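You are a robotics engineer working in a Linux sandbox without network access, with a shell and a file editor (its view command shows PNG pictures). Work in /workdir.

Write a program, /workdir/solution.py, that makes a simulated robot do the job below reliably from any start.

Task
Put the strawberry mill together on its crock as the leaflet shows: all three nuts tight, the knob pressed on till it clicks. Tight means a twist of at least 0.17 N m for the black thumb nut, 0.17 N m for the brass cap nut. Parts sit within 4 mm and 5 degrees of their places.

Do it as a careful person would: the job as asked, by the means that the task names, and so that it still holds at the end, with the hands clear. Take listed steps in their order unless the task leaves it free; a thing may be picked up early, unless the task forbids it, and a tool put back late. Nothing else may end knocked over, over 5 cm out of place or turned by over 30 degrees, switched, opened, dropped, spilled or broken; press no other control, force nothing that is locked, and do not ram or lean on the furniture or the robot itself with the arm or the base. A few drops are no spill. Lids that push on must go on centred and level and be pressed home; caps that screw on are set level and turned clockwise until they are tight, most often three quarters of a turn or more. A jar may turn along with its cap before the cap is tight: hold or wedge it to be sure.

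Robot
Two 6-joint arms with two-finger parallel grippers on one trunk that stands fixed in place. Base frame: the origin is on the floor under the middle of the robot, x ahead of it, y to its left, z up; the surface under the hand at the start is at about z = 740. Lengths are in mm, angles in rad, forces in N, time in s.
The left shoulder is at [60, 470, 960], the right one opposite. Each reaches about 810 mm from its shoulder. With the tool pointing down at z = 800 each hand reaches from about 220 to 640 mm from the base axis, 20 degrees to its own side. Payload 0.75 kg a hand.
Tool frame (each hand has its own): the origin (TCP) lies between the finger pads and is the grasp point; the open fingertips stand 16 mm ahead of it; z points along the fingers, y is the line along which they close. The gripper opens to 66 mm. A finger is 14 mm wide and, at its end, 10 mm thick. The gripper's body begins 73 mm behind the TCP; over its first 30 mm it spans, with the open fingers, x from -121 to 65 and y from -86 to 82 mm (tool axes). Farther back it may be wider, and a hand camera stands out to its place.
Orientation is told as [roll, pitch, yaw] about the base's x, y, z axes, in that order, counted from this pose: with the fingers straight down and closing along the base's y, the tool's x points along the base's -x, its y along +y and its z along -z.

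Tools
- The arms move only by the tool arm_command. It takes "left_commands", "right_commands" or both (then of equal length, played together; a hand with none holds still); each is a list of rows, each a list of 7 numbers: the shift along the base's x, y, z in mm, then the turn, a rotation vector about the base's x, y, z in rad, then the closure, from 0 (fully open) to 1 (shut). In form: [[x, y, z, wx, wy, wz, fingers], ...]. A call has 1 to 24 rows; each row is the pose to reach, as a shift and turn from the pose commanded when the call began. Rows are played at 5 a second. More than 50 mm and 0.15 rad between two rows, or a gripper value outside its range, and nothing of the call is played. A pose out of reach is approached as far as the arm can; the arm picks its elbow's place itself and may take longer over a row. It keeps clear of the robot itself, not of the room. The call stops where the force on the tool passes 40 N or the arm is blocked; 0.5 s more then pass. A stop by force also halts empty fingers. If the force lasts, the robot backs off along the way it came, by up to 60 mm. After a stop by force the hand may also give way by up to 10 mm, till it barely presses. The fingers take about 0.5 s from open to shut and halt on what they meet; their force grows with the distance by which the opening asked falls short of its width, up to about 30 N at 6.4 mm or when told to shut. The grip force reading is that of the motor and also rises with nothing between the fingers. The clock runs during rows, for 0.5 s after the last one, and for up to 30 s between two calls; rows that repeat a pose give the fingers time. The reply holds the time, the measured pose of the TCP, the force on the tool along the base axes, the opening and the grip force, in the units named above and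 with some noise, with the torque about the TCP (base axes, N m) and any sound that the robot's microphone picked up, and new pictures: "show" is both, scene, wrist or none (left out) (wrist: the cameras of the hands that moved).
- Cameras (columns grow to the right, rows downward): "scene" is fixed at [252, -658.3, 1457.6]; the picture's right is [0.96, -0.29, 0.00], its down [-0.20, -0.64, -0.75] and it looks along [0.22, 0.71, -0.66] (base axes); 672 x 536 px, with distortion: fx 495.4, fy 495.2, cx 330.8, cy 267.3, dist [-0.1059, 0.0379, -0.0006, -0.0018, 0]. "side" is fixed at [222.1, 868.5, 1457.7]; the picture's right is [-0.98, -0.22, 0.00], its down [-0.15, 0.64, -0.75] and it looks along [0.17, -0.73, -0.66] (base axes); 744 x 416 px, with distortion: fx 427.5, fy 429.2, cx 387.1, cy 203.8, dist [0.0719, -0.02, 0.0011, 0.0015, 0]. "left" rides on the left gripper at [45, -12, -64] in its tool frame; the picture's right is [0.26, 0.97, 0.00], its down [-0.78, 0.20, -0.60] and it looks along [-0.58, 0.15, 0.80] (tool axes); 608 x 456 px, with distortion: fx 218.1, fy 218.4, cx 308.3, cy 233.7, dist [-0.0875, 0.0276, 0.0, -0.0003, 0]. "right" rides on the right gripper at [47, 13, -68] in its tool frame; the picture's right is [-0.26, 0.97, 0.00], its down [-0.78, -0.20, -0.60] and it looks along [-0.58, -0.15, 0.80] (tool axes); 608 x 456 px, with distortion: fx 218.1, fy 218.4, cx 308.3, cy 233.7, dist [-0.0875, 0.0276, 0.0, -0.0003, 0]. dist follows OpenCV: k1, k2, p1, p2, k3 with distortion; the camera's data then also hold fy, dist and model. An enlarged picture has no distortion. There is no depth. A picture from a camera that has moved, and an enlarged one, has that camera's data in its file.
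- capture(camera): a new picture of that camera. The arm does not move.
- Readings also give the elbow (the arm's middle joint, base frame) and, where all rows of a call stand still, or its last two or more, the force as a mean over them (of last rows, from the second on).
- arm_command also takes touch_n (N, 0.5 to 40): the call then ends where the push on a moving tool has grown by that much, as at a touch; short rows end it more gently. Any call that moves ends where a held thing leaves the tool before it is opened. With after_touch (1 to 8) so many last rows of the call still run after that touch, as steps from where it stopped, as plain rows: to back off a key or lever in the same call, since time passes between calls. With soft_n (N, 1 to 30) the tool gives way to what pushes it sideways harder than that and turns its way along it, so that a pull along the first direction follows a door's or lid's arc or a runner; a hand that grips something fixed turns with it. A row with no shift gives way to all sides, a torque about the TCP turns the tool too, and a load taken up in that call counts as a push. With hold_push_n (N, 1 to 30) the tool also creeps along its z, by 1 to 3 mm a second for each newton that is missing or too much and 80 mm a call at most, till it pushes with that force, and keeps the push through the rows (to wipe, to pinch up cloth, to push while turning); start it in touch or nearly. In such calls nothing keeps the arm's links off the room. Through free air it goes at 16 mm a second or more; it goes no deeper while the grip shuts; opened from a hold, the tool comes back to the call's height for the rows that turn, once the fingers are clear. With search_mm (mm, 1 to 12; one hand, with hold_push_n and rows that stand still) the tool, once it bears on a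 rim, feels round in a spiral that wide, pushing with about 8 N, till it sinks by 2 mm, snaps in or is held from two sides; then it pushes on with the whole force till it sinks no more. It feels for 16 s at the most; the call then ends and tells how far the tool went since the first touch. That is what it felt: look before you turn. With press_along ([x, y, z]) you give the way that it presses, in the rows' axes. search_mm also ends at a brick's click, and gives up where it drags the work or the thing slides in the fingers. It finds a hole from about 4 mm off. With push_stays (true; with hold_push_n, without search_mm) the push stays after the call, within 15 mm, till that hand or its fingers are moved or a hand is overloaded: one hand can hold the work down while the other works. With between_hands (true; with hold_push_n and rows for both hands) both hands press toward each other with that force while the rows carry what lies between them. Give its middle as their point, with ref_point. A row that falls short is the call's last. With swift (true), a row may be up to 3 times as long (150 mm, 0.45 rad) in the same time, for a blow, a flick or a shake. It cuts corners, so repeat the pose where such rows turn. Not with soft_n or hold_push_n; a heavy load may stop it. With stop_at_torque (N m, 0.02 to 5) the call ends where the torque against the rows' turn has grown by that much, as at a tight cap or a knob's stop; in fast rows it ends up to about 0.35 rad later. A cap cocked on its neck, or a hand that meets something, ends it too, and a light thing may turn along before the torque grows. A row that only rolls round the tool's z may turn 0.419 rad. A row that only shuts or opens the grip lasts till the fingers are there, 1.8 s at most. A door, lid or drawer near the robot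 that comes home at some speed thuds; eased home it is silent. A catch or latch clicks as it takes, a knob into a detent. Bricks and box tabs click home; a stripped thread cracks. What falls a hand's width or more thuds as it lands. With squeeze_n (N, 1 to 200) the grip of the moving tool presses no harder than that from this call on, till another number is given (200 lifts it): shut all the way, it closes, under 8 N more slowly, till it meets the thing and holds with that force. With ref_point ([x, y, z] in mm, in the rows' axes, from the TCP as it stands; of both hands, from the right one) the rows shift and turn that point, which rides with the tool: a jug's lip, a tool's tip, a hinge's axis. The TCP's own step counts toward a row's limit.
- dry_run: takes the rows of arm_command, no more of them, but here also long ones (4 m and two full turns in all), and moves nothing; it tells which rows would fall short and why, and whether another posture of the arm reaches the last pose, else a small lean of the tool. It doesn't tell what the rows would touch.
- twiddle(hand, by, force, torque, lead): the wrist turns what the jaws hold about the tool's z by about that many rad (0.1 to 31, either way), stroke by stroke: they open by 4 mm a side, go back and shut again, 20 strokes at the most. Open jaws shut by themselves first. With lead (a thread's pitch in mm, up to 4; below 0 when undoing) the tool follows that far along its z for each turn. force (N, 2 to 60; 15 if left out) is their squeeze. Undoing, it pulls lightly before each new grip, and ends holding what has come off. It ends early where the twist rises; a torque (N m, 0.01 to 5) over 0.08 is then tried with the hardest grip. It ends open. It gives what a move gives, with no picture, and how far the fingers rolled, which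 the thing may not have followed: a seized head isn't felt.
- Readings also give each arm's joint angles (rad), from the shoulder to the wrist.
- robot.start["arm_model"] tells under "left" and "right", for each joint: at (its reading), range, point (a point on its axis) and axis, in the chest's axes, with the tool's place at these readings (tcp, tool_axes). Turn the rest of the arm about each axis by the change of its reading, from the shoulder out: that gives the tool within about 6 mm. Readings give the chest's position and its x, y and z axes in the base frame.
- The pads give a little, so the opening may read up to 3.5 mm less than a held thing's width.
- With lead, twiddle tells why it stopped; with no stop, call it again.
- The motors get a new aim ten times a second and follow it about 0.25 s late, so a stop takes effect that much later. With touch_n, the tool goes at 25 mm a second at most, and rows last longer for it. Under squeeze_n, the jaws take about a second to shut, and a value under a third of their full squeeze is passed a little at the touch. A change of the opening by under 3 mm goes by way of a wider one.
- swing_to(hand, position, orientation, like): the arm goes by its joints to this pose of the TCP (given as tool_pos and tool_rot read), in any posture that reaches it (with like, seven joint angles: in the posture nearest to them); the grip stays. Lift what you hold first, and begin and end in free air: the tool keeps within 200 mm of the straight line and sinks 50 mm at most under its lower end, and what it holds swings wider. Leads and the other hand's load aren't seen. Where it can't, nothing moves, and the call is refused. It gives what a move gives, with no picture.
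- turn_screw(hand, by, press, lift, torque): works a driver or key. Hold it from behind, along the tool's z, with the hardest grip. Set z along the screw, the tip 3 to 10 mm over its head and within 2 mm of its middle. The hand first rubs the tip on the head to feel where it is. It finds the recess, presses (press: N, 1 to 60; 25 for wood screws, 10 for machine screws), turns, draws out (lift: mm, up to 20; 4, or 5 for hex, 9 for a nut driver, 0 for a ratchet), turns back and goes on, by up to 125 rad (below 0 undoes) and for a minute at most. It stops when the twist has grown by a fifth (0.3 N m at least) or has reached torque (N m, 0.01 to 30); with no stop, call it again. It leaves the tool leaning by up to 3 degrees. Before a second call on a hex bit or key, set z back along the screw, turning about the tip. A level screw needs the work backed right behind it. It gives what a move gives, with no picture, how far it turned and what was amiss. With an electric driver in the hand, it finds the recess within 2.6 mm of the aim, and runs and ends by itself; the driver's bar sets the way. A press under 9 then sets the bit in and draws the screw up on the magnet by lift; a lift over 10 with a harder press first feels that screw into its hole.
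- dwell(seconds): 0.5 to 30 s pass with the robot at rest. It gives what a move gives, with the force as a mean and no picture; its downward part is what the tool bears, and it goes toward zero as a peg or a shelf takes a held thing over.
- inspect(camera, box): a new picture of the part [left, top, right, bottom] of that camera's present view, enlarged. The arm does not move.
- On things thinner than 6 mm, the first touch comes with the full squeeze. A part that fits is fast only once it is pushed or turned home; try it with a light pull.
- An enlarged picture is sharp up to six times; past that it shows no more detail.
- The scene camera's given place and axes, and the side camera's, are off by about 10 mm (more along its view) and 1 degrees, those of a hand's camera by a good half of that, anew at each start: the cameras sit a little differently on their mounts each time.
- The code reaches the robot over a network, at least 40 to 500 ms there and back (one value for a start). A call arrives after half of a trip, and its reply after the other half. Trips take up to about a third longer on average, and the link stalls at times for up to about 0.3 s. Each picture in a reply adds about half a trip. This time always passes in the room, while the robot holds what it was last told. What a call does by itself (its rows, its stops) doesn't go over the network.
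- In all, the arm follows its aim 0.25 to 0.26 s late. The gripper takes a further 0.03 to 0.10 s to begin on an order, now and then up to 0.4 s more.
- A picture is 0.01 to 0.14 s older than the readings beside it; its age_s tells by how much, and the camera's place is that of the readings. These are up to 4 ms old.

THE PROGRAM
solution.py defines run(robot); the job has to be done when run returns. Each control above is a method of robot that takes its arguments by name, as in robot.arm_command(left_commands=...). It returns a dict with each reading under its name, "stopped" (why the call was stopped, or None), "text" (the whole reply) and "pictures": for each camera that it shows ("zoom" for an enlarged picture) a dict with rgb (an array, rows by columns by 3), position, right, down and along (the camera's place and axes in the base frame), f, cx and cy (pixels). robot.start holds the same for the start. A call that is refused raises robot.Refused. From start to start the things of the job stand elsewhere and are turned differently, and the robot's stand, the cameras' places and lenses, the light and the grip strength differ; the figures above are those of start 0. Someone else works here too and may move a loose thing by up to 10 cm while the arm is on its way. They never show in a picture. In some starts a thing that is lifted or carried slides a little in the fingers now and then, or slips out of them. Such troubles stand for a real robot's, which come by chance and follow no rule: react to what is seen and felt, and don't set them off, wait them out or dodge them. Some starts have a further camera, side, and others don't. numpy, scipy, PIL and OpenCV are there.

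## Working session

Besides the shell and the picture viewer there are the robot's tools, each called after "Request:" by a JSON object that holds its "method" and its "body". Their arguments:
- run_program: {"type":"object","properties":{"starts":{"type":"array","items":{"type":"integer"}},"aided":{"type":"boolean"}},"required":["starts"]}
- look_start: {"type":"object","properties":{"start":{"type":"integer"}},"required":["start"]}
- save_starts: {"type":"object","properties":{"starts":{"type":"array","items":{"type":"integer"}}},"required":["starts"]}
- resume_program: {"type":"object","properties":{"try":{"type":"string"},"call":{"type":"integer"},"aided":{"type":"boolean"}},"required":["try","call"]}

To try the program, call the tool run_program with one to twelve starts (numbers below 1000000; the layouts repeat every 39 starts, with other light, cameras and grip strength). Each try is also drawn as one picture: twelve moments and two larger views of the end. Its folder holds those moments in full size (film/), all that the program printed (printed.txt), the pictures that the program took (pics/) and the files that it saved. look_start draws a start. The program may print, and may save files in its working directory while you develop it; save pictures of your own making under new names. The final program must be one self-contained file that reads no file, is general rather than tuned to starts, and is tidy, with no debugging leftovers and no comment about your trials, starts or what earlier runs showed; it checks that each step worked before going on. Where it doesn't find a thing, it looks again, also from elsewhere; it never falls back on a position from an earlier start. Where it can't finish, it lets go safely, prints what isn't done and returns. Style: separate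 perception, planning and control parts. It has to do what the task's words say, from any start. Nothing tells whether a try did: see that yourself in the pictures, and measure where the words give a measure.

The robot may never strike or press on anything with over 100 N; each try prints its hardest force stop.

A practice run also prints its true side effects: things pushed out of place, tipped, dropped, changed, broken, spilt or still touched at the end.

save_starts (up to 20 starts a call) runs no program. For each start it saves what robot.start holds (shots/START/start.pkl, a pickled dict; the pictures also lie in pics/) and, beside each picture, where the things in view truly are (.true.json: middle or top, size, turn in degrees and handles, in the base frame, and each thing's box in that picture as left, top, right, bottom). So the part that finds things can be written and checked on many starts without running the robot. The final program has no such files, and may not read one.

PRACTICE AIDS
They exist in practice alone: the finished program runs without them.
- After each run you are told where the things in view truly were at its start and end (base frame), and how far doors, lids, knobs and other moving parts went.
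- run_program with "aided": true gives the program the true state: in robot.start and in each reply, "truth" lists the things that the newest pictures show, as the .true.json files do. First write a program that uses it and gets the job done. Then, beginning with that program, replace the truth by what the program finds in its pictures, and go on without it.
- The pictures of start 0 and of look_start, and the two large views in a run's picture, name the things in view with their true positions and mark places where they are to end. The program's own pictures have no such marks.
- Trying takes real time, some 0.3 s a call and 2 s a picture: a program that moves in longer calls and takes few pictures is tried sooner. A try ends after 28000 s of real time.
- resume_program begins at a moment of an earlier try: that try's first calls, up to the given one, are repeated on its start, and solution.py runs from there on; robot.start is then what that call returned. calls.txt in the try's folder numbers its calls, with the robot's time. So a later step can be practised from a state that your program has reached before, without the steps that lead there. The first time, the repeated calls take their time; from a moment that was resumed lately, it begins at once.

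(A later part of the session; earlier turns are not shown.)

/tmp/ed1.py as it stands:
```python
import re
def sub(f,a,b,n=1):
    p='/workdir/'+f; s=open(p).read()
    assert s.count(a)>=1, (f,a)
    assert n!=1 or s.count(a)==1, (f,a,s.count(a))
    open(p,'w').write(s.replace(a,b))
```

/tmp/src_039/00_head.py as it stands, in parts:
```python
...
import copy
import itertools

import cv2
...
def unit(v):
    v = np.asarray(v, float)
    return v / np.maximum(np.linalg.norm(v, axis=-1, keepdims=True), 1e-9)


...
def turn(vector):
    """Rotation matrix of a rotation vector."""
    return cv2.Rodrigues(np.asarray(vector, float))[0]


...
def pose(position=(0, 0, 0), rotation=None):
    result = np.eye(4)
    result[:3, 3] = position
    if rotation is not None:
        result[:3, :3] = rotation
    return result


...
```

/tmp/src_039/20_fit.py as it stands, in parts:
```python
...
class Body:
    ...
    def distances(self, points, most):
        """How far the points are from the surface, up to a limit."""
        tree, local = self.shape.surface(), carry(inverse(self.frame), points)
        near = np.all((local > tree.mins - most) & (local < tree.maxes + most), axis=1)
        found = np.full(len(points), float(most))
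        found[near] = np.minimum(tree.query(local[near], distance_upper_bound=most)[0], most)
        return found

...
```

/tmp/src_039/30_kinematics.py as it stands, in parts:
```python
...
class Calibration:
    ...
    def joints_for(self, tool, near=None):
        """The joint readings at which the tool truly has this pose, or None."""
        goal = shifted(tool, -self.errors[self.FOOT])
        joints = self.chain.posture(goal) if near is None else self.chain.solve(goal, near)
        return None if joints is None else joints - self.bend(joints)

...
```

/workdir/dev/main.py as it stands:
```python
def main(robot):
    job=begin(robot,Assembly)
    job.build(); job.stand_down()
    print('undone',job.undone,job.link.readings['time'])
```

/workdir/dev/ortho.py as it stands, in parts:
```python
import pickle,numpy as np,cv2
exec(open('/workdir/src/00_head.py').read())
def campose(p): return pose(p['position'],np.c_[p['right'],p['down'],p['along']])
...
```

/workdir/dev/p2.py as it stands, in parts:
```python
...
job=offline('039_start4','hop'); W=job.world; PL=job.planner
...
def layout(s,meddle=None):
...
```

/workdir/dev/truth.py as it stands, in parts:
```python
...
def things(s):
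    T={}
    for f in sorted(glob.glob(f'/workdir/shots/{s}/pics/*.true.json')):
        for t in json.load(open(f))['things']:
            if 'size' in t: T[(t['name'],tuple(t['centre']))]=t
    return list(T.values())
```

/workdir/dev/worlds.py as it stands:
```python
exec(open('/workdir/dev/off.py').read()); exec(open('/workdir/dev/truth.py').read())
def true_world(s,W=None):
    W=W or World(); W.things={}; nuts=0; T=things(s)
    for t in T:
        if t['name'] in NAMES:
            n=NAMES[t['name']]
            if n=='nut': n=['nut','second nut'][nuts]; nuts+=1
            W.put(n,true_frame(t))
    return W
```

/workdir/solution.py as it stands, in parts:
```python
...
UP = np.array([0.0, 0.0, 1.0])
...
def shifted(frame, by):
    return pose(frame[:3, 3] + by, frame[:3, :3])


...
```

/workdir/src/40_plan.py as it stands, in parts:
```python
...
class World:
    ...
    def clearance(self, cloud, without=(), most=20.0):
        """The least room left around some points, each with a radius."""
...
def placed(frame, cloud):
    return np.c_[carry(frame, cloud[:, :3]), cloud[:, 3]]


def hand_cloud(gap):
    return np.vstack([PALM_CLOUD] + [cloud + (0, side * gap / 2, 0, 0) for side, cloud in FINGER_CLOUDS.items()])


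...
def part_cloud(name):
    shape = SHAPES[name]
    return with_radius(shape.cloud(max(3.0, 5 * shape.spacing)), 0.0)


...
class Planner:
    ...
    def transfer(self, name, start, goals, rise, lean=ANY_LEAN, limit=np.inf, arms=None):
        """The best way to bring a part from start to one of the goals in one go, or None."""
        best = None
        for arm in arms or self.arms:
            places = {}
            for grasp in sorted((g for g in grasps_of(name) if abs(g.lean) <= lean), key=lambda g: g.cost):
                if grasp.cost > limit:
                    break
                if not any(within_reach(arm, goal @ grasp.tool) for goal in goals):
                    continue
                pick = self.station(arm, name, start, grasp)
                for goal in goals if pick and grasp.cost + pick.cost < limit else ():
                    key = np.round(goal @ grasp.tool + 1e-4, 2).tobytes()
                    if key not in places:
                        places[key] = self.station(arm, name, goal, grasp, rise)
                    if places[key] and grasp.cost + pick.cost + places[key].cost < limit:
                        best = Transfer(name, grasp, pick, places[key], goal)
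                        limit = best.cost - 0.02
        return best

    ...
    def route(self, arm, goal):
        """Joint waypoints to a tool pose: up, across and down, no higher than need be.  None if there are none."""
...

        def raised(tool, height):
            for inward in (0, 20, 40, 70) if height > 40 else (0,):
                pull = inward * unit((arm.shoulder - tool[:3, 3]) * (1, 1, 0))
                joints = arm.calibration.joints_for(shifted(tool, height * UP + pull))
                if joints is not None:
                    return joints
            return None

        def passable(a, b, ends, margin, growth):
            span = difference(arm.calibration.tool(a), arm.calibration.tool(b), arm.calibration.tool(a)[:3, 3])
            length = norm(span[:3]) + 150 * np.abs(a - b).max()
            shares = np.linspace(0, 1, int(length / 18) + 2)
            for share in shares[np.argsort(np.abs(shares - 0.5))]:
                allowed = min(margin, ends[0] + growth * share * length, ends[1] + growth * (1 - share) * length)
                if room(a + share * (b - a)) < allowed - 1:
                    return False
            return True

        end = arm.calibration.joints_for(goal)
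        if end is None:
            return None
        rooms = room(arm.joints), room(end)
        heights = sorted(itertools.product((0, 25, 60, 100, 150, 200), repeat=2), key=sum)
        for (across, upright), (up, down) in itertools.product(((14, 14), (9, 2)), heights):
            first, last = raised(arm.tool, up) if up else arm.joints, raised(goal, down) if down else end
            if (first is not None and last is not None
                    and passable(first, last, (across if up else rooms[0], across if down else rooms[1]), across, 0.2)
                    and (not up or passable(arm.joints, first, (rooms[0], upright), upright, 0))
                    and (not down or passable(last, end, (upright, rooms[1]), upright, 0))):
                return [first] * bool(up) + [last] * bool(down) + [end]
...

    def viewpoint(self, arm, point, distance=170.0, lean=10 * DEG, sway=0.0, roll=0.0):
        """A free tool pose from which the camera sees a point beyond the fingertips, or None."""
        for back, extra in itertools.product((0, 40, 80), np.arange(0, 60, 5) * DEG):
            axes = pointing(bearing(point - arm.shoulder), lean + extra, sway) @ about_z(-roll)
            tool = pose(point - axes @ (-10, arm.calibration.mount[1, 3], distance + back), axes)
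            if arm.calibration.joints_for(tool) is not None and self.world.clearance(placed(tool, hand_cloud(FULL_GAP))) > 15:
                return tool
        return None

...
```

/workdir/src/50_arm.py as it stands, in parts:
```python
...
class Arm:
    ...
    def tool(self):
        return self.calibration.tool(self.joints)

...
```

```bash
cd /workdir; cat > /tmp/e.py <<'E'
exec(open('/tmp/ed1.py').read())
P='src/40_plan.py'
sub(P,'''        best = None
        for arm in arms or self.arms:
''','''        best = None
        if any(self.world.clearance(placed(shifted(start, up * UP), part_cloud(name)), [name], 3) < 2 for up in (40, 70, 100)):
            return None
        for arm in arms or self.arms:
''')
E
python /tmp/e.py; dev/build.sh dev/harness.py dev/main.py; export OMP_NUM_THREADS=1 OPENBLAS_NUM_THREADS=1; (timeout 200 python dev/p2.py 10 16m  > /tmp/p2a.txt 2>&1 &  timeout 200 python dev/p2.py 11 13 15 17 > /tmp/p2b.txt 2>&1; wait); cat /tmp/p2a.txt /tmp/p2b.txt; python -m pyflakes solution.py 2>&1 | head; df -h /workdir | tail -1
```

```text
2929 solution.py
10 | cra:r0/3.0 nut:r0/0.1 ->[482, -116]-1 hop:l45/2.3 | sie:l12/0.3 sie:r24/2.3 | pad:l12/0.2 pad:r12/0.7 | bar:r12/0.2 | ->[482, -116]-91 nut:r0/0.1 | ->[482, -116]-11 sec:r0/0.1 | cra:r0/0.1 | cap:r0/0.4 | ->[482, 132]-11 kno:r24/1.2 kno:r12/0.2 kno:l24/0.9 kno:l0/0.1 t39
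16 | kno:r0/0.1 ->[418, -148]163 hop:l35/1.7 | sie:l12/0.3 sie:r12/0.5 | pad:r12/1.1 !out | bar:r0/0.1 | nut:r0/0.1 | ->[618, -156]163 sec:r12/0.7 ->[426, -140]73 sec:r0/0.1 | cra:r-12/1.3 | cap:r24/0.8 cap:r0/0.1 | ->[482, -156]73 ->[618, -156]73 kno:r12/0.3 ->[426, -140]73 kno:r0/0.1 t46
11 | ->[386, 196]109 hop:l0/0.1 | sie:l0/0.1 | pad:l0/0.1 | bar:r0/0.1 bar:l-12/1.2 | nut:r12/0.2 nut:l0/0.1 | sec:r24/5.6 sec:l0/0.1 | cra:r43/4.9 cra:l12/0.5 | cap:r12/0.3 cap:l0/0.1 | kno:l0/0.1 t17
13 | ->[330, 156]145 hop:l0/0.2 | sie:l0/0.1 | pad:l0/0.1 | bar:r0/0.2 bar:l24/0.7 | nut:r0/0.1 nut:l0/0.1 | sec:r0/0.2 sec:l0/0.1 | cra:r-12/0.4 cra:l0/0.2 | cap:r12/4.1 cap:l0/0.1 | kno:r0/0.1 kno:l0/0.1 t15
15 | ->[330, -68]164 hop:l12/0.2 | sie:l12/0.7 | pad:l12/0.6 | bar:r0/0.3 | nut:r24/1.1 nut:r0/0.1 | sec:r0/0.1 | cra:r0/11.4 cra:r0/0.1 | cap:r0/0.2 | kno:r12/0.9 kno:r0/0.1 t25
17 | ->[418, 148]16 hop:l12/0.2 | sie:l0/0.1 | pad:l0/0.1 | bar:r0/0.4 bar:l24/0.9 | nut:r0/0.2 nut:l0/0.5 | sec:r12/0.2 sec:l0/0.5 | cra:r35/1.9 | cap:r35/1.5 cap:l0/0.4 | kno:r12/0.6 kno:l0/0.5 t12
python3.13: No module named pyflakes
/dev/vda        252G  3.8G   78G   5% /
```

```bash
cd /workdir; cat > /tmp/a6.py <<'E'
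src=open('/workdir/dev/p2.py').read().split('for s in sys.argv')[0]; exec(src)
def travel(A,goal):
    if PL.route(A,goal) is None:
        cloud=np.vstack([hand_cloud(A.gap),placed(A.grip,part_cloud(A.held))])
        def room(tool):
            j=A.calibration.joints_for(tool)
            if j is None: return None
            return {n:round(float(np.min(b.distances(placed(tool,cloud)[:,:3],40)-cloud[:,3])),1) for n,b in W.things.items() if np.min(b.distances(placed(tool,cloud)[:,:3],40))<30}
        for up in (0,12,25,40,60,80,100,150,200): print(up,room(shifted(A.tool,up*UP)),'|',room(shifted(goal,up*UP)))
        print(A.tool[:3,3],goal[:3,3]); sys.exit()
job.travel=travel
layout(10 and 16,beside_mill)
E
python /tmp/a6.py
```

```text
0 {'crock': 8.7, 'hopper': 12.5} | {'hopper': 27.0}
12 {'crock': 8.7, 'hopper': 16.5} | {}
25 {'crock': 8.7, 'hopper': 23.2} | {}
40 {'crock': 8.7, 'hopper': 25.6} | {}
60 None | {}
80 None | {}
100 None | {}
150 None | {}
200 None | {}
[505.21 -68.33 813.8 ] [ 417.35 -148.35  916.8 ]
```

```bash
cd /workdir; python - <<'E'
exec(open('/tmp/ed1.py').read())
p='/workdir/src/40_plan.py'; s=open(p).read()
a=s.index("        def raised(tool, height):"); b=s.index("        def passable(")
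s=s[:a]+s[b:]
a=s.index("        end = arm.calibration.joints_for(goal)\n        if end is None:\n            return None\n        rooms"); b=s.index("    def viewpoint(")
s=s[:a]+'''        @functools.cache
        def raised(which, height, margin):
            """Joints over the start or the end; at full stretch the hand comes inward or leans out as it rises."""
            tool = arm.calibration.tool(ends[which])
            out = unit((tool[:3, 3] - arm.shoulder) * (1, 1, 0))
            for inward, lean in ((0, 0), (20, 0), (40, 0), (0, 0.15), (70, 0), (0, 0.3)):
                joints = arm.calibration.joints_for(pose(tool[:3, 3] + height * UP - inward * out,
                                                         turn(lean * np.cross(out, UP)) @ tool[:3, :3]))
                if joints is not None and passable(ends[which], joints, (rooms[which], margin), margin, 0):
                    return joints
            return None

        ends = arm.joints, arm.calibration.joints_for(goal)
        if ends[1] is None:
            return None
        rooms = [room(joints) for joints in ends]
        heights = sorted(itertools.product((0, 25, 60, 100, 150, 200), repeat=2), key=sum)
        for (across, rising), (up, down) in itertools.product(((14, 14), (9, 2)), heights):
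            first, last = raised(0, up, rising) if up else ends[0], raised(1, down, rising) if down else ends[1]
            if (first is not None and last is not None
                    and passable(first, last, (across if up else rooms[0], across if down else rooms[1]), across, 0.2)):
                return [first] * bool(up) + [last] * bool(down) + [ends[1]]
        return None

'''+s[b:]
s=s.replace("def passable(a, b, ends, margin, growth):","def passable(a, b, given, margin, growth):\n            \"\"\"Whether a leg keeps a margin; less will do near its ends, where only so much room is given.\"\"\"").replace("ends[0] + growth * share * length, ends[1] + growth","given[0] + growth * share * length, given[1] + growth")
open(p,'w').write(s)
sub('src/00_head.py',"import itertools\n","import functools\nimport itertools\n")
E
dev/build.sh dev/harness.py dev/main.py; export OMP_NUM_THREADS=1 OPENBLAS_NUM_THREADS=1; (timeout 200 python dev/p2.py 16m  > /tmp/p2a.txt 2>&1 &  timeout 200 python dev/p2.py 10 > /tmp/p2b.txt 2>&1; wait); cat /tmp/p2a.txt /tmp/p2b.txt
```

```text
2933 solution.py
16 | kno:r0/0.1 ->[418, -148]163 hop:l35/1.7 | sie:l12/0.3 sie:r12/0.5 | pad:r12/1.1 | bar:r0/0.1 | nut:r0/0.1 | ->[618, -156]163 sec:r12/0.7 ->[426, -140]73 sec:r0/0.1 | cra:r-12/1.3 | cap:r24/0.8 cap:r0/0.1 | ->[482, -156]73 ->[618, -156]73 kno:r12/0.3 ->[426, -140]73 kno:r0/0.1 t44
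10 | cra:r0/3.0 nut:r0/0.1 ->[482, -116]-1 hop:l45/2.3 | sie:l12/0.3 sie:r24/2.3 | pad:l12/0.2 pad:r12/0.7 | bar:r12/0.2 | ->[482, -116]-91 nut:r0/0.1 | ->[482, -116]-11 sec:r0/0.1 | cra:r0/0.1 | cap:r0/0.4 | ->[482, 132]-11 kno:r24/1.2 kno:r12/0.2 kno:l24/0.9 kno:l0/0.1 t39
```

Request:
{"method": "run_program", "body": {"starts": [10,11,12,13,15,16,17,18,19,20,21,22], "aided": true}}

```text
start 10: the program ran to its end; ended at 1871 s after 1199 calls; force stops 0; side effects: none; picture: runs/040_start10/film.png
truly, at the start (base frame, mm): stoneware crock middle [557.0, 0.0, 795.0], turned -1.0 degrees; mill hopper middle [705.0, 357.0, 775.0], turned -76.0 degrees; sieve disc middle [538.0, 388.0, 754.0], turned 168.0 degrees; mill paddle middle [451.0, 143.0, 773.0], turned -174.0 degrees; red bridge bar middle [596.0, -273.0, 759.0], turned -1.0 degrees; mill crank middle [578.0, -186.0, 757.0], turned 176.0 degrees; black thumb nut middle [452.0, -164.0, 747.0], turned 56.0 degrees; black thumb nut middle [491.0, -362.0, 751.0], turned -46.0 degrees; brass cap nut middle [505.0, -313.0, 752.0], turned 91.0 degrees; red crank knob middle [623.0, -121.0, 757.0], turned -65.0 degrees; yellow crank tray middle [595.0, -323.0, 748.0], turned -91.0 degrees; yellow hopper tray middle [600.0, 334.0, 749.0], turned -91.0 degrees
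truly, at the end (base frame, mm): stoneware crock middle [472.0, 121.0, 795.0], turned -31.0 degrees; mill hopper middle [470.0, 122.0, 831.0], turned 149.0 degrees; sieve disc middle [470.0, 121.0, 813.0], turned -180.0 degrees; mill paddle middle [469.0, 122.0, 840.0], turned 88.0 degrees; red bridge bar middle [470.0, 122.0, 852.0], turned -30.0 degrees; mill crank middle [445.0, 136.0, 869.0], turned 148.0 degrees; black thumb nut middle [544.0, 78.0, 862.0], turned 155.0 degrees; black thumb nut middle [396.0, 165.0, 862.0], turned 118.0 degrees; brass cap nut middle [468.0, 122.0, 874.0], turned -76.0 degrees; red crank knob middle [421.0, 152.0, 881.0], turned 33.0 degrees; yellow crank tray middle [597.0, -323.0, 748.0], turned -91.0 degrees; yellow hopper tray middle [600.0, 334.0, 749.0], turned -91.0 degrees
A setback on the way to the hopper: the fingers do not get round the nut.
A setback on the way to the hopper: the hopper is not in the fingers.
A setback on the way to the hopper: Can't pickle <class '<run_path>.Station'>: import of module '<run_path>' failed.
A setback on the way to the sieve: the sieve is not where it was.
A setback on the way to the sieve: Can't pickle <class '<run_path>.Station'>: import of module '<run_path>' failed.
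A setback on the way to the paddle: Can't pickle <class '<run_path>.Station'>: import of module '<run_path>' failed.
A setback on the way to the bar: Can't pickle <class '<run_path>.Station'>: import of module '<run_path>' failed.
A setback on the way to the nut: Can't pickle <class '<run_path>.Station'>: import of module '<run_path>' failed.
A setback on the way to the second nut: Can't pickle <class '<run_path>.Station'>: import of module '<run_path>' failed.
A setback on the way to the crank: Can't pickle <class '<run_path>.Station'>: import of module '<run_path>' failed.
A setback on the way to the cap: Can't pickle <class '<run_path>.Station'>: import of module '<run_path>' failed.
A setback on the way to the knob: Can't pickle <class '<run_path>.Station'>: import of module '<run_path>' failed.
undone [] 1871.5

start 11: the program ran to its end; ended at 1963 s after 1211 calls; force stops 0; side effects: none; picture: runs/040_start11/film.png
truly, at the start (base frame, mm): stoneware crock middle [505.0, 28.0, 795.0], turned 89.0 degrees; mill hopper middle [589.0, 426.0, 775.0], turned -73.0 degrees; sieve disc middle [403.0, 467.0, 754.0], turned 95.0 degrees; mill paddle middle [413.0, 356.0, 777.0], turned -85.0 degrees; red bridge bar middle [507.0, -209.0, 759.0], turned -5.0 degrees; mill crank middle [634.0, -59.0, 753.0], turned 128.0 degrees; black thumb nut middle [518.0, -277.0, 751.0], turned 130.0 degrees; black thumb nut middle [440.0, -150.0, 751.0], turned 18.0 degrees; brass cap nut middle [464.0, -271.0, 752.0], turned 80.0 degrees; red crank knob middle [339.0, -3.0, 757.0], turned 180.0 degrees; yellow crank tray middle [503.0, -259.0, 748.0], turned -95.0 degrees
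truly, at the end (base frame, mm): stoneware crock middle [447.0, 171.0, 795.0], turned 91.0 degrees; mill hopper middle [446.0, 171.0, 831.0], turned -89.0 degrees; sieve disc middle [446.0, 172.0, 813.0], turned 11.0 degrees; mill paddle middle [446.0, 172.0, 840.0], turned 96.0 degrees; red bridge bar middle [446.0, 172.0, 852.0], turned 91.0 degrees; mill crank middle [445.0, 200.0, 870.0], turned 92.0 degrees; black thumb nut middle [444.0, 257.0, 862.0], turned 11.0 degrees; black thumb nut middle [448.0, 85.0, 862.0], turned -111.0 degrees; brass cap nut middle [446.0, 173.0, 874.0], turned -8.0 degrees; red crank knob middle [444.0, 229.0, 881.0], turned 17.0 degrees; yellow hopper tray middle [490.0, 420.0, 749.0], turned -85.0 degrees; yellow crank tray middle [503.0, -259.0, 748.0], turned -95.0 degrees
A setback on the way to the hopper: the hopper does not sit right.
A setback on the way to the hopper: Can't pickle <class '<run_path>.Station'>: import of module '<run_path>' failed.
A setback on the way to the sieve: Can't pickle <class '<run_path>.Station'>: import of module '<run_path>' failed.
A setback on the way to the paddle: Can't pickle <class '<run_path>.Station'>: import of module '<run_path>' failed.
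A setback on the way to the bar: Can't pickle <class '<run_path>.Station'>: import of module '<run_path>' failed.
A setback on the way to the nut: the nut is not where it was.
A setback on the way to the nut: Can't pickle <class '<run_path>.Station'>: import of module '<run_path>' failed.
A setback on the way to the second nut: Can't pickle <class '<run_path>.Station'>: import of module '<run_path>' failed.
A setback on the way to the crank: Can't pickle <class '<run_path>.Station'>: import of module '<run_path>' failed.
A setback on the way to the cap: the cap is not where it was.
A setback on the way to the cap: the cap is not where it was.
A setback on the way to the cap: the cap is not where it was.
A setback on the way to the knob: Can't pickle <class '<run_path>.Station'>: import of module '<run_path>' failed.
undone [] 1963.0

start 12: the program ran to its end; ended at 2270 s after 1397 calls; force stops 0; side effects: none; picture: runs/040_start12/film.png
truly, at the start (base frame, mm): stoneware crock middle [369.0, 162.0, 795.0], turned -92.0 degrees; mill hopper middle [519.0, 471.0, 775.0], turned -84.0 degrees; sieve disc middle [561.0, 79.0, 750.0], turned -144.0 degrees; mill paddle middle [346.0, 424.0, 778.0], turned 35.0 degrees; red bridge bar middle [455.0, -155.0, 759.0], turned 0.0 degrees; mill crank middle [470.0, -336.0, 764.0], turned -104.0 degrees; black thumb nut middle [355.0, -360.0, 747.0], turned -88.0 degrees; black thumb nut middle [575.0, -111.0, 751.0], turned 60.0 degrees; brass cap nut middle [275.0, -94.0, 748.0], turned -98.0 degrees; red crank knob middle [425.0, -58.0, 757.0], turned 88.0 degrees; yellow crank tray middle [455.0, -205.0, 748.0], turned -90.0 degrees; mill leaflet middle [755.0, 72.0, 873.0], turned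 -88.0 degrees; yellow hopper tray middle [449.0, 463.0, 749.0], turned -84.0 degrees
truly, at the end (base frame, mm): stoneware crock middle [279.0, 167.0, 795.0], turned -160.0 degrees; mill hopper middle [276.0, 167.0, 831.0], turned -160.0 degrees; sieve disc middle [276.0, 167.0, 813.0], turned -13.0 degrees; mill paddle middle [276.0, 167.0, 840.0], turned -156.0 degrees; red bridge bar middle [275.0, 167.0, 852.0], turned 20.0 degrees; mill crank middle [250.0, 156.0, 870.0], turned -158.0 degrees; black thumb nut middle [357.0, 197.0, 862.0], turned 29.0 degrees; black thumb nut middle [196.0, 137.0, 862.0], turned -146.0 degrees; brass cap nut middle [275.0, 166.0, 874.0], turned -111.0 degrees; red crank knob middle [223.0, 145.0, 881.0], turned -163.0 degrees; yellow hopper tray middle [449.0, 463.0, 749.0], turned -84.0 degrees; yellow crank tray middle [455.0, -205.0, 748.0], turned -90.0 degrees
A setback on the way to the hopper: Can't pickle <class '<run_path>.Station'>: import of module '<run_path>' failed.
A setback on the way to the sieve: Can't pickle <class '<run_path>.Station'>: import of module '<run_path>' failed.
A setback on the way to the paddle: Can't pickle <class '<run_path>.Station'>: import of module '<run_path>' failed.
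A setback on the way to the bar: Can't pickle <class '<run_path>.Station'>: import of module '<run_path>' failed.
A setback on the way to the nut: the crock is not where it was.
A setback on the way to the second nut: Can't pickle <class '<run_path>.Station'>: import of module '<run_path>' failed.
A setback on the way to the crank: the crank is not in the fingers.
A setback on the way to the crank: the crank slipped out of the fingers.
A setback on the way to the crank: the crank is not in the fingers.
A setback on the way to the crank: the crank slipped out of the fingers.
A setback on the way to the crank: Can't pickle <class '<run_path>.Station'>: import of module '<run_path>' failed.
A setback on the way to the cap: the cap slipped out of the fingers.
A setback on the way to the cap: Can't pickle <class '<run_path>.Station'>: import of module '<run_path>' failed.
A setback on the way to the knob: Can't pickle <class '<run_path>.Station'>: import of module '<run_path>' failed.
undone [] 2269.7

start 13: the program ran to its end; ended at 1612 s after 1040 calls; force stops 0; side effects: none; picture: runs/040_start13/film.png
truly, at the start (base frame, mm): stoneware crock middle [493.0, 13.0, 795.0], turned 145.0 degrees; mill hopper middle [531.0, 389.0, 775.0], turned -84.0 degrees; sieve disc middle [380.0, 439.0, 754.0], turned -102.0 degrees; mill paddle middle [383.0, 318.0, 777.0], turned -84.0 degrees; red bridge bar middle [455.0, -255.0, 759.0], turned 0.0 degrees; mill crank middle [339.0, -365.0, 757.0], turned -164.0 degrees; black thumb nut middle [320.0, -131.0, 747.0], turned -54.0 degrees; black thumb nut middle [528.0, -455.0, 747.0], turned 22.0 degrees; brass cap nut middle [629.0, -277.0, 748.0], turned -128.0 degrees; red crank knob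 middle [299.0, -79.0, 757.0], turned -163.0 degrees; yellow crank tray middle [455.0, -305.0, 748.0], turned -90.0 degrees; yellow hopper tray middle [462.0, 383.0, 749.0], turned -84.0 degrees; mill leaflet middle [739.0, 15.0, 873.0], turned -88.0 degrees
truly, at the end (base frame, mm): stoneware crock middle [330.0, 155.0, 795.0], turned 139.0 degrees; mill hopper middle [328.0, 157.0, 831.0], turned 138.0 degrees; sieve disc middle [329.0, 157.0, 813.0], turned -136.0 degrees; mill paddle middle [328.0, 158.0, 840.0], turned 135.0 degrees; red bridge bar middle [328.0, 158.0, 852.0], turned 138.0 degrees; mill crank middle [309.0, 179.0, 870.0], turned 132.0 degrees; black thumb nut middle [264.0, 214.0, 862.0], turned 131.0 degrees; black thumb nut middle [392.0, 99.0, 862.0], turned 91.0 degrees; brass cap nut middle [327.0, 158.0, 874.0], turned -110.0 degrees; red crank knob middle [290.0, 200.0, 881.0], turned -47.0 degrees; yellow hopper tray middle [462.0, 383.0, 749.0], turned -84.0 degrees; yellow crank tray middle [455.0, -305.0, 748.0], turned -90.0 degrees
A setback on the way to the hopper: Can't pickle <class '<run_path>.Station'>: import of module '<run_path>' failed.
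A setback on the way to the sieve: Can't pickle <class '<run_path>.Station'>: import of module '<run_path>' failed.
A setback on the way to the paddle: Can't pickle <class '<run_path>.Station'>: import of module '<run_path>' failed.
A setback on the way to the bar: the fingers do not get round the bar.
A setback on the way to the bar: Can't pickle <class '<run_path>.Station'>: import of module '<run_path>' failed.
A setback on the way to the nut: Can't pickle <class '<run_path>.Station'>: import of module '<run_path>' failed.
A setback on the way to the second nut: Can't pickle <class '<run_path>.Station'>: import of module '<run_path>' failed.
A setback on the way to the crank: Can't pickle <class '<run_path>.Station'>: import of module '<run_path>' failed.
A setback on the way to the cap: Can't pickle <class '<run_path>.Station'>: import of module '<run_path>' failed.
A setback on the way to the knob: Can't pickle <class '<run_path>.Station'>: import of module '<run_path>' failed.
undone [] 1612.5

start 15: the program ran to its end; ended at 1626 s after 971 calls; force stops 0; side effects: none; picture: runs/040_start15/film.png
truly, at the start (base frame, mm): stoneware crock middle [365.0, -41.0, 795.0], turned 174.0 degrees; mill hopper middle [554.0, 282.0, 775.0], turned 73.0 degrees; sieve disc middle [387.0, 393.0, 754.0], turned -6.0 degrees; mill paddle middle [372.0, 115.0, 773.0], turned -139.0 degrees; red bridge bar middle [434.0, -230.0, 759.0], turned -2.0 degrees; mill crank middle [611.0, -236.0, 762.0], turned 124.0 degrees; black thumb nut middle [605.0, -102.0, 747.0], turned 104.0 degrees; black thumb nut middle [471.0, -444.0, 747.0], turned 173.0 degrees; brass cap nut middle [334.0, -343.0, 752.0], turned 34.0 degrees; red crank knob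 middle [421.0, -185.0, 761.0], turned -161.0 degrees; yellow hopper tray middle [455.0, 325.0, 749.0], turned -90.0 degrees; yellow crank tray middle [432.0, -280.0, 748.0], turned -92.0 degrees
truly, at the end (base frame, mm): stoneware crock middle [333.0, -71.0, 795.0], turned 160.0 degrees; mill hopper middle [335.0, -73.0, 831.0], turned -20.0 degrees; sieve disc middle [335.0, -74.0, 813.0], turned 35.0 degrees; mill paddle middle [334.0, -73.0, 840.0], turned -8.0 degrees; red bridge bar middle [335.0, -73.0, 852.0], turned -20.0 degrees; mill crank middle [307.0, -68.0, 870.0], turned 169.0 degrees; black thumb nut middle [254.0, -44.0, 862.0], turned 36.0 degrees; black thumb nut middle [416.0, -102.0, 862.0], turned -24.0 degrees; brass cap nut middle [334.0, -73.0, 874.0], turned -68.0 degrees; red crank knob middle [279.0, -62.0, 881.0], turned 66.0 degrees; yellow hopper tray middle [455.0, 325.0, 749.0], turned -90.0 degrees; yellow crank tray middle [439.0, -280.0, 748.0], turned -94.0 degrees
A setback on the way to the hopper: Can't pickle <class '<run_path>.Station'>: import of module '<run_path>' failed.
A setback on the way to the sieve: Can't pickle <class '<run_path>.Station'>: import of module '<run_path>' failed.
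A setback on the way to the paddle: Can't pickle <class '<run_path>.Station'>: import of module '<run_path>' failed.
A setback on the way to the bar: Can't pickle <class '<run_path>.Station'>: import of module '<run_path>' failed.
A setback on the way to the nut: Can't pickle <class '<run_path>.Station'>: import of module '<run_path>' failed.
A setback on the way to the second nut: Can't pickle <class '<run_path>.Station'>: import of module '<run_path>' failed.
A setback on the way to the crank: the crank does not sit right.
A setback on the way to the crank: Can't pickle <class '<run_path>.Station'>: import of module '<run_path>' failed.
A setback on the way to the cap: Can't pickle <class '<run_path>.Station'>: import of module '<run_path>' failed.
A setback on the way to the knob: Can't pickle <class '<run_path>.Station'>: import of module '<run_path>' failed.
undone [] 1626.1

start 16: the program ran to its end; ended at 1990 s after 1254 calls; force stops 0; side effects: none; picture: runs/040_start16/film.png
truly, at the start (base frame, mm): stoneware crock middle [608.0, -47.0, 795.0], turned -167.0 degrees; mill hopper middle [626.0, 288.0, 775.0], turned -88.0 degrees; sieve disc middle [452.0, 300.0, 754.0], turned 86.0 degrees; mill paddle middle [445.0, 189.0, 777.0], turned -94.0 degrees; red bridge bar middle [555.0, -305.0, 759.0], turned 0.0 degrees; mill crank middle [403.0, -499.0, 753.0], turned 149.0 degrees; black thumb nut middle [472.0, -424.0, 751.0], turned 62.0 degrees; black thumb nut middle [471.0, -530.0, 747.0], turned 163.0 degrees; brass cap nut middle [683.0, -394.0, 752.0], turned -101.0 degrees; red crank knob middle [420.0, -196.0, 757.0], turned -115.0 degrees; yellow crank tray middle [555.0, -355.0, 748.0], turned -90.0 degrees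; yellow hopper tray middle [534.0, 240.0, 749.0], turned -94.0 degrees
truly, at the end (base frame, mm): stoneware crock middle [371.0, -68.0, 795.0], turned 174.0 degrees; mill hopper middle [489.0, -413.0, 781.0], turned 43.0 degrees; sieve disc middle [490.0, -412.0, 763.0], turned -17.0 degrees; mill paddle middle [489.0, -416.0, 789.0], turned 113.0 degrees; red bridge bar middle [489.0, -417.0, 802.0], turned -137.0 degrees; mill crank middle [478.0, -393.0, 820.0], turned 113.0 degrees; black thumb nut middle [552.0, -359.0, 820.0], turned 126.0 degrees; black thumb nut middle [426.0, -475.0, 804.0], turned 143.0 degrees; brass cap nut middle [489.0, -421.0, 828.0], turned 48.0 degrees; red crank knob middle [427.0, -374.0, 761.0], turned -109.0 degrees; yellow crank tray middle [544.0, -366.0, 748.0], turned -91.0 degrees; yellow hopper tray middle [533.0, 242.0, 749.0], turned -94.0 degrees
A setback on the way to the hopper: Can't pickle <class '<run_path>.Station'>: import of module '<run_path>' failed.
A setback on the way to the sieve: Can't pickle <class '<run_path>.Station'>: import of module '<run_path>' failed.
A setback on the way to the paddle: Can't pickle <class '<run_path>.Station'>: import of module '<run_path>' failed.
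A setback on the way to the bar: Can't pickle <class '<run_path>.Station'>: import of module '<run_path>' failed.
A setback on the way to the nut: the nut is not where it was.
A setback on the way to the nut: the nut sits askew in the fingers.
A setback on the way to the nut: Can't pickle <class '<run_path>.Station'>: import of module '<run_path>' failed.
A setback on the way to the second nut: the second nut sits askew in the fingers.
A setback on the way to the second nut: Can't pickle <class '<run_path>.Station'>: import of module '<run_path>' failed.
A setback on the way to the crank: Can't pickle <class '<run_path>.Station'>: import of module '<run_path>' failed.
A setback on the way to the cap: the cap is not in the fingers.
A setback on the way to the cap: the place for the cap is not to be seen.
A setback on the way to the cap: the crock is not where it was.
A setback on the way to the cap: the crock is not to be found.
A setback on the way to the cap: the crock is not to be found.
A setback on the way to the cap: the crock is not to be found.
A setback on the way to the cap: the crock is not to be found.
The mill is not finished. Not in place or not fast: cap, knob.
undone ['cap', 'knob'] 1990.1

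start 17: the program ran to its end; ended at 1811 s after 1037 calls; force stops 0; side effects: none; picture: runs/040_start17/film.png
truly, at the start (base frame, mm): stoneware crock middle [546.0, 35.0, 795.0], turned 16.0 degrees; mill hopper middle [621.0, 347.0, 775.0], turned -98.0 degrees; sieve disc middle [475.0, 423.0, 754.0], turned 82.0 degrees; mill paddle middle [459.0, 312.0, 777.0], turned -98.0 degrees; red bridge bar middle [555.0, -255.0, 759.0], turned 0.0 degrees; mill crank middle [403.0, -457.0, 761.0], turned -85.0 degrees; black thumb nut middle [486.0, -151.0, 747.0], turned 120.0 degrees; black thumb nut middle [554.0, -467.0, 747.0], turned -31.0 degrees; brass cap nut middle [641.0, -105.0, 748.0], turned -105.0 degrees; red crank knob middle [555.0, -408.0, 761.0], turned -69.0 degrees; yellow crank tray middle [555.0, -305.0, 748.0], turned -90.0 degrees
truly, at the end (base frame, mm): stoneware crock middle [414.0, 150.0, 795.0], turned 16.0 degrees; mill hopper middle [412.0, 151.0, 831.0], turned -164.0 degrees; sieve disc middle [411.0, 150.0, 813.0], turned 10.0 degrees; mill paddle middle [411.0, 150.0, 840.0], turned -161.0 degrees; red bridge bar middle [411.0, 149.0, 852.0], turned 16.0 degrees; mill crank middle [384.0, 141.0, 870.0], turned -163.0 degrees; black thumb nut middle [495.0, 174.0, 862.0], turned -51.0 degrees; black thumb nut middle [329.0, 127.0, 862.0], turned 139.0 degrees; brass cap nut middle [410.0, 149.0, 874.0], turned 18.0 degrees; red crank knob middle [356.0, 133.0, 881.0], turned -122.0 degrees; yellow hopper tray middle [551.0, 357.0, 749.0], turned -98.0 degrees; yellow crank tray middle [555.0, -305.0, 748.0], turned -90.0 degrees
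A setback on the way to the hopper: the crock is not where it was.
A setback on the way to the hopper: Can't pickle <class '<run_path>.Station'>: import of module '<run_path>' failed.
A setback on the way to the sieve: Can't pickle <class '<run_path>.Station'>: import of module '<run_path>' failed.
A setback on the way to the paddle: Can't pickle <class '<run_path>.Station'>: import of module '<run_path>' failed.
A setback on the way to the bar: Can't pickle <class '<run_path>.Station'>: import of module '<run_path>' failed.
A setback on the way to the nut: Can't pickle <class '<run_path>.Station'>: import of module '<run_path>' failed.
A setback on the way to the second nut: Can't pickle <class '<run_path>.Station'>: import of module '<run_path>' failed.
A setback on the way to the crank: Can't pickle <class '<run_path>.Station'>: import of module '<run_path>' failed.
A setback on the way to the cap: Can't pickle <class '<run_path>.Station'>: import of module '<run_path>' failed.
A setback on the way to the knob: Can't pickle <class '<run_path>.Station'>: import of module '<run_path>' failed.
undone [] 1810.8

start 18: the program ran to its end; ended at 1697 s after 987 calls; force stops 0; side effects: none; picture: runs/040_start18/film.png
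truly, at the start (base frame, mm): stoneware crock middle [430.0, 160.0, 795.0], turned -23.0 degrees; mill hopper middle [530.0, 398.0, 775.0], turned 79.0 degrees; sieve disc middle [345.0, 470.0, 754.0], turned 91.0 degrees; mill paddle middle [346.0, 358.0, 777.0], turned -89.0 degrees; red bridge bar middle [445.0, -132.0, 759.0], turned -6.0 degrees; mill crank middle [589.0, -235.0, 767.0], turned -143.0 degrees; black thumb nut middle [341.0, -76.0, 751.0], turned 69.0 degrees; black thumb nut middle [577.0, -161.0, 751.0], turned 48.0 degrees; brass cap nut middle [423.0, -372.0, 748.0], turned -27.0 degrees; red crank knob middle [317.0, -128.0, 761.0], turned -159.0 degrees; yellow crank tray middle [440.0, -182.0, 748.0], turned -96.0 degrees
truly, at the end (base frame, mm): stoneware crock middle [351.0, 194.0, 795.0], turned -26.0 degrees; mill hopper middle [349.0, 194.0, 831.0], turned -26.0 degrees; sieve disc middle [349.0, 195.0, 813.0], turned 71.0 degrees; mill paddle middle [349.0, 195.0, 840.0], turned 102.0 degrees; red bridge bar middle [349.0, 194.0, 852.0], turned -26.0 degrees; mill crank middle [322.0, 205.0, 869.0], turned 158.0 degrees; black thumb nut middle [272.0, 232.0, 862.0], turned 149.0 degrees; black thumb nut middle [426.0, 156.0, 862.0], turned -91.0 degrees; brass cap nut middle [348.0, 195.0, 874.0], turned -33.0 degrees; red crank knob middle [295.0, 216.0, 881.0], turned 78.0 degrees; yellow hopper tray middle [430.0, 416.0, 749.0], turned -90.0 degrees; yellow crank tray middle [440.0, -182.0, 748.0], turned -96.0 degrees
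A setback on the way to the hopper: Can't pickle <class '<run_path>.Station'>: import of module '<run_path>' failed.
A setback on the way to the sieve: Can't pickle <class '<run_path>.Station'>: import of module '<run_path>' failed.
A setback on the way to the paddle: Can't pickle <class '<run_path>.Station'>: import of module '<run_path>' failed.
A setback on the way to the bar: Can't pickle <class '<run_path>.Station'>: import of module '<run_path>' failed.
A setback on the way to the nut: Can't pickle <class '<run_path>.Station'>: import of module '<run_path>' failed.
A setback on the way to the second nut: Can't pickle <class '<run_path>.Station'>: import of module '<run_path>' failed.
A setback on the way to the crank: Can't pickle <class '<run_path>.Station'>: import of module '<run_path>' failed.
A setback on the way to the cap: Can't pickle <class '<run_path>.Station'>: import of module '<run_path>' failed.
A setback on the way to the knob: Can't pickle <class '<run_path>.Station'>: import of module '<run_path>' failed.
undone [] 1697.4

start 19: the program ran to its end; ended at 1654 s after 961 calls; force stops 0; side effects: none; picture: runs/040_start19/film.png
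truly, at the start (base frame, mm): stoneware crock middle [463.0, 19.0, 795.0], turned -179.0 degrees; mill hopper middle [562.0, 367.0, 775.0], turned -69.0 degrees; sieve disc middle [405.0, 433.0, 754.0], turned 96.0 degrees; mill paddle middle [650.0, 163.0, 773.0], turned 91.0 degrees; red bridge bar middle [485.0, -198.0, 759.0], turned 2.0 degrees; mill crank middle [315.0, -369.0, 753.0], turned -83.0 degrees; black thumb nut middle [502.0, -394.0, 747.0], turned 91.0 degrees; black thumb nut middle [439.0, -262.0, 751.0], turned 162.0 degrees; brass cap nut middle [426.0, -410.0, 748.0], turned 166.0 degrees; red crank knob middle [516.0, -305.0, 761.0], turned -161.0 degrees; yellow crank tray middle [487.0, -248.0, 748.0], turned -88.0 degrees
truly, at the end (base frame, mm): stoneware crock middle [375.0, 165.0, 795.0], turned -172.0 degrees; mill hopper middle [377.0, 166.0, 831.0], turned -172.0 degrees; sieve disc middle [377.0, 166.0, 813.0], turned 18.0 degrees; mill paddle middle [377.0, 165.0, 840.0], turned -164.0 degrees; red bridge bar middle [377.0, 165.0, 852.0], turned -172.0 degrees; mill crank middle [349.0, 160.0, 870.0], turned -168.0 degrees; black thumb nut middle [462.0, 177.0, 862.0], turned -173.0 degrees; black thumb nut middle [292.0, 154.0, 862.0], turned -92.0 degrees; brass cap nut middle [376.0, 165.0, 874.0], turned 45.0 degrees; red crank knob middle [321.0, 154.0, 881.0], turned 97.0 degrees; yellow hopper tray middle [496.0, 387.0, 749.0], turned -84.0 degrees; yellow crank tray middle [490.0, -248.0, 748.0], turned -88.0 degrees
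A setback on the way to the hopper: Can't pickle <class '<run_path>.Station'>: import of module '<run_path>' failed.
A setback on the way to the sieve: Can't pickle <class '<run_path>.Station'>: import of module '<run_path>' failed.
A setback on the way to the paddle: Can't pickle <class '<run_path>.Station'>: import of module '<run_path>' failed.
A setback on the way to the bar: Can't pickle <class '<run_path>.Station'>: import of module '<run_path>' failed.
A setback on the way to the nut: Can't pickle <class '<run_path>.Station'>: import of module '<run_path>' failed.
A setback on the way to the second nut: Can't pickle <class '<run_path>.Station'>: import of module '<run_path>' failed.
A setback on the way to the crank: Can't pickle <class '<run_path>.Station'>: import of module '<run_path>' failed.
A setback on the way to the cap: Can't pickle <class '<run_path>.Station'>: import of module '<run_path>' failed.
A setback on the way to the knob: Can't pickle <class '<run_path>.Station'>: import of module '<run_path>' failed.
undone [] 1654.0

start 20: the program ran to its end; ended at 1881 s after 1199 calls; force stops 0; side effects: none; picture: runs/040_start20/film.png
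truly, at the start (base frame, mm): stoneware crock middle [556.0, -18.0, 795.0], turned -165.0 degrees; mill hopper middle [627.0, 234.0, 775.0], turned -96.0 degrees; sieve disc middle [479.0, 305.0, 754.0], turned 84.0 degrees; mill paddle middle [467.0, 194.0, 777.0], turned -96.0 degrees; red bridge bar middle [555.0, -305.0, 759.0], turned 0.0 degrees; mill crank middle [589.0, -222.0, 763.0], turned 118.0 degrees; black thumb nut middle [477.0, -532.0, 747.0], turned 80.0 degrees; black thumb nut middle [382.0, -325.0, 747.0], turned 51.0 degrees; brass cap nut middle [403.0, -502.0, 748.0], turned 46.0 degrees; red crank knob middle [705.0, -166.0, 757.0], turned -70.0 degrees; yellow hopper tray middle [557.0, 242.0, 749.0], turned -96.0 degrees; yellow crank tray middle [555.0, -355.0, 748.0], turned -90.0 degrees
truly, at the end (base frame, mm): stoneware crock middle [410.0, -153.0, 795.0], turned 166.0 degrees; mill hopper middle [411.0, -155.0, 831.0], turned 166.0 degrees; sieve disc middle [411.0, -155.0, 813.0], turned 84.0 degrees; mill paddle middle [411.0, -155.0, 840.0], turned -19.0 degrees; red bridge bar middle [410.0, -155.0, 852.0], turned -14.0 degrees; mill crank middle [384.0, -146.0, 870.0], turned 161.0 degrees; black thumb nut middle [495.0, -175.0, 862.0], turned -117.0 degrees; black thumb nut middle [328.0, -134.0, 862.0], turned -122.0 degrees; brass cap nut middle [410.0, -155.0, 874.0], turned -123.0 degrees; red crank knob middle [357.0, -137.0, 881.0], turned -111.0 degrees; yellow crank tray middle [554.0, -355.0, 748.0], turned -90.0 degrees; yellow hopper tray middle [557.0, 243.0, 749.0], turned -96.0 degrees
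A setback on the way to the hopper: Can't pickle <class '<run_path>.Station'>: import of module '<run_path>' failed.
A setback on the way to the sieve: Can't pickle <class '<run_path>.Station'>: import of module '<run_path>' failed.
A setback on the way to the paddle: the paddle is not where it was.
A setback on the way to the paddle: Can't pickle <class '<run_path>.Station'>: import of module '<run_path>' failed.
A setback on the way to the bar: Can't pickle <class '<run_path>.Station'>: import of module '<run_path>' failed.
A setback on the way to the nut: Can't pickle <class '<run_path>.Station'>: import of module '<run_path>' failed.
A setback on the way to the second nut: Can't pickle <class '<run_path>.Station'>: import of module '<run_path>' failed.
A setback on the way to the crank: the crank does not go in.
A setback on the way to the crank: Can't pickle <class '<run_path>.Station'>: import of module '<run_path>' failed.
A setback on the way to the cap: Can't pickle <class '<run_path>.Station'>: import of module '<run_path>' failed.
A setback on the way to the knob: Can't pickle <class '<run_path>.Station'>: import of module '<run_path>' failed.
undone [] 1881.0

start 21: the program ran to its end; ended at 1641 s after 989 calls; force stops 0; side effects: none; picture: runs/040_start21/film.png
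truly, at the start (base frame, mm): stoneware crock middle [374.0, 60.0, 795.0], turned 94.0 degrees; mill hopper middle [530.0, 477.0, 775.0], turned -76.0 degrees; sieve disc middle [555.0, 143.0, 750.0], turned -30.0 degrees; mill paddle middle [430.0, 243.0, 773.0], turned -168.0 degrees; red bridge bar middle [455.0, -155.0, 759.0], turned 0.0 degrees; mill crank middle [432.0, -383.0, 753.0], turned 170.0 degrees; black thumb nut middle [423.0, -271.0, 751.0], turned -152.0 degrees; black thumb nut middle [265.0, -161.0, 747.0], turned 21.0 degrees; brass cap nut middle [590.0, -111.0, 752.0], turned -105.0 degrees; red crank knob middle [359.0, -364.0, 757.0], turned -49.0 degrees; yellow crank tray middle [455.0, -205.0, 748.0], turned -90.0 degrees
truly, at the end (base frame, mm): stoneware crock middle [319.0, 101.0, 795.0], turned 13.0 degrees; mill hopper middle [317.0, 101.0, 831.0], turned -167.0 degrees; sieve disc middle [317.0, 101.0, 813.0], turned -67.0 degrees; mill paddle middle [316.0, 100.0, 840.0], turned 139.0 degrees; red bridge bar middle [316.0, 101.0, 852.0], turned 13.0 degrees; mill crank middle [289.0, 92.0, 869.0], turned -164.0 degrees; black thumb nut middle [401.0, 121.0, 862.0], turned -64.0 degrees; black thumb nut middle [233.0, 82.0, 862.0], turned 56.0 degrees; brass cap nut middle [315.0, 100.0, 874.0], turned 3.0 degrees; red crank knob middle [261.0, 84.0, 881.0], turned 152.0 degrees; yellow hopper tray middle [462.0, 460.0, 749.0], turned -76.0 degrees; yellow crank tray middle [456.0, -204.0, 748.0], turned -90.0 degrees
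A setback on the way to the hopper: Can't pickle <class '<run_path>.Station'>: import of module '<run_path>' failed.
A setback on the way to the sieve: Can't pickle <class '<run_path>.Station'>: import of module '<run_path>' failed.
A setback on the way to the paddle: Can't pickle <class '<run_path>.Station'>: import of module '<run_path>' failed.
A setback on the way to the bar: Can't pickle <class '<run_path>.Station'>: import of module '<run_path>' failed.
A setback on the way to the nut: Can't pickle <class '<run_path>.Station'>: import of module '<run_path>' failed.
A setback on the way to the second nut: Can't pickle <class '<run_path>.Station'>: import of module '<run_path>' failed.
A setback on the way to the crank: the crank is not where it was.
A setback on the way to the crank: Can't pickle <class '<run_path>.Station'>: import of module '<run_path>' failed.
A setback on the way to the cap: Can't pickle <class '<run_path>.Station'>: import of module '<run_path>' failed.
A setback on the way to the knob: Can't pickle <class '<run_path>.Station'>: import of module '<run_path>' failed.
undone [] 1640.6

start 22: the program ran to its end; ended at 1621 s after 1026 calls; force stops 0; side effects: none; picture: runs/040_start22/film.png
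truly, at the start (base frame, mm): stoneware crock middle [458.0, 56.0, 795.0], turned -56.0 degrees; mill hopper middle [526.0, 429.0, 775.0], turned -85.0 degrees; sieve disc middle [367.0, 472.0, 754.0], turned 95.0 degrees; mill paddle middle [376.0, 360.0, 777.0], turned -85.0 degrees; red bridge bar middle [441.0, -173.0, 759.0], turned -4.0 degrees; mill crank middle [408.0, -253.0, 763.0], turned 108.0 degrees; black thumb nut middle [506.0, -234.0, 751.0], turned 128.0 degrees; black thumb nut middle [394.0, -403.0, 747.0], turned -118.0 degrees; brass cap nut middle [554.0, -129.0, 752.0], turned -2.0 degrees; red crank knob middle [471.0, -394.0, 757.0], turned 16.0 degrees; yellow crank tray middle [437.0, -223.0, 748.0], turned -94.0 degrees; yellow hopper tray middle [456.0, 424.0, 749.0], turned -85.0 degrees
truly, at the end (base frame, mm): stoneware crock middle [260.0, 155.0, 795.0], turned -132.0 degrees; mill hopper middle [259.0, 154.0, 831.0], turned -132.0 degrees; sieve disc middle [259.0, 153.0, 813.0], turned -33.0 degrees; mill paddle middle [260.0, 154.0, 840.0], turned -7.0 degrees; red bridge bar middle [259.0, 154.0, 852.0], turned 48.0 degrees; mill crank middle [279.0, 175.0, 869.0], turned 48.0 degrees; black thumb nut middle [316.0, 218.0, 862.0], turned 5.0 degrees; brass cap nut middle [261.0, 155.0, 874.0], turned -83.0 degrees; red crank knob middle [298.0, 197.0, 881.0], turned -137.0 degrees; yellow hopper tray middle [455.0, 424.0, 749.0], turned -85.0 degrees; yellow crank tray middle [437.0, -223.0, 748.0], turned -94.0 degrees
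A setback on the way to the hopper: Can't pickle <class '<run_path>.Station'>: import of module '<run_path>' failed.
A setback on the way to the sieve: Can't pickle <class '<run_path>.Station'>: import of module '<run_path>' failed.
A setback on the way to the paddle: Can't pickle <class '<run_path>.Station'>: import of module '<run_path>' failed.
A setback on the way to the bar: Can't pickle <class '<run_path>.Station'>: import of module '<run_path>' failed.
A setback on the way to the nut: Can't pickle <class '<run_path>.Station'>: import of module '<run_path>' failed.
A setback on the way to the second nut: the hand cannot get to its place.
A setback on the way to the second nut: the second nut is not where it was.
A setback on the way to the second nut: the crock is not where it was.
A setback on the way to the crank: Can't pickle <class '<run_path>.Station'>: import of module '<run_path>' failed.
A setback on the way to the cap: Can't pickle <class '<run_path>.Station'>: import of module '<run_path>' failed.
A setback on the way to the knob: Can't pickle <class '<run_path>.Station'>: import of module '<run_path>' failed.
undone [] 1620.8
```

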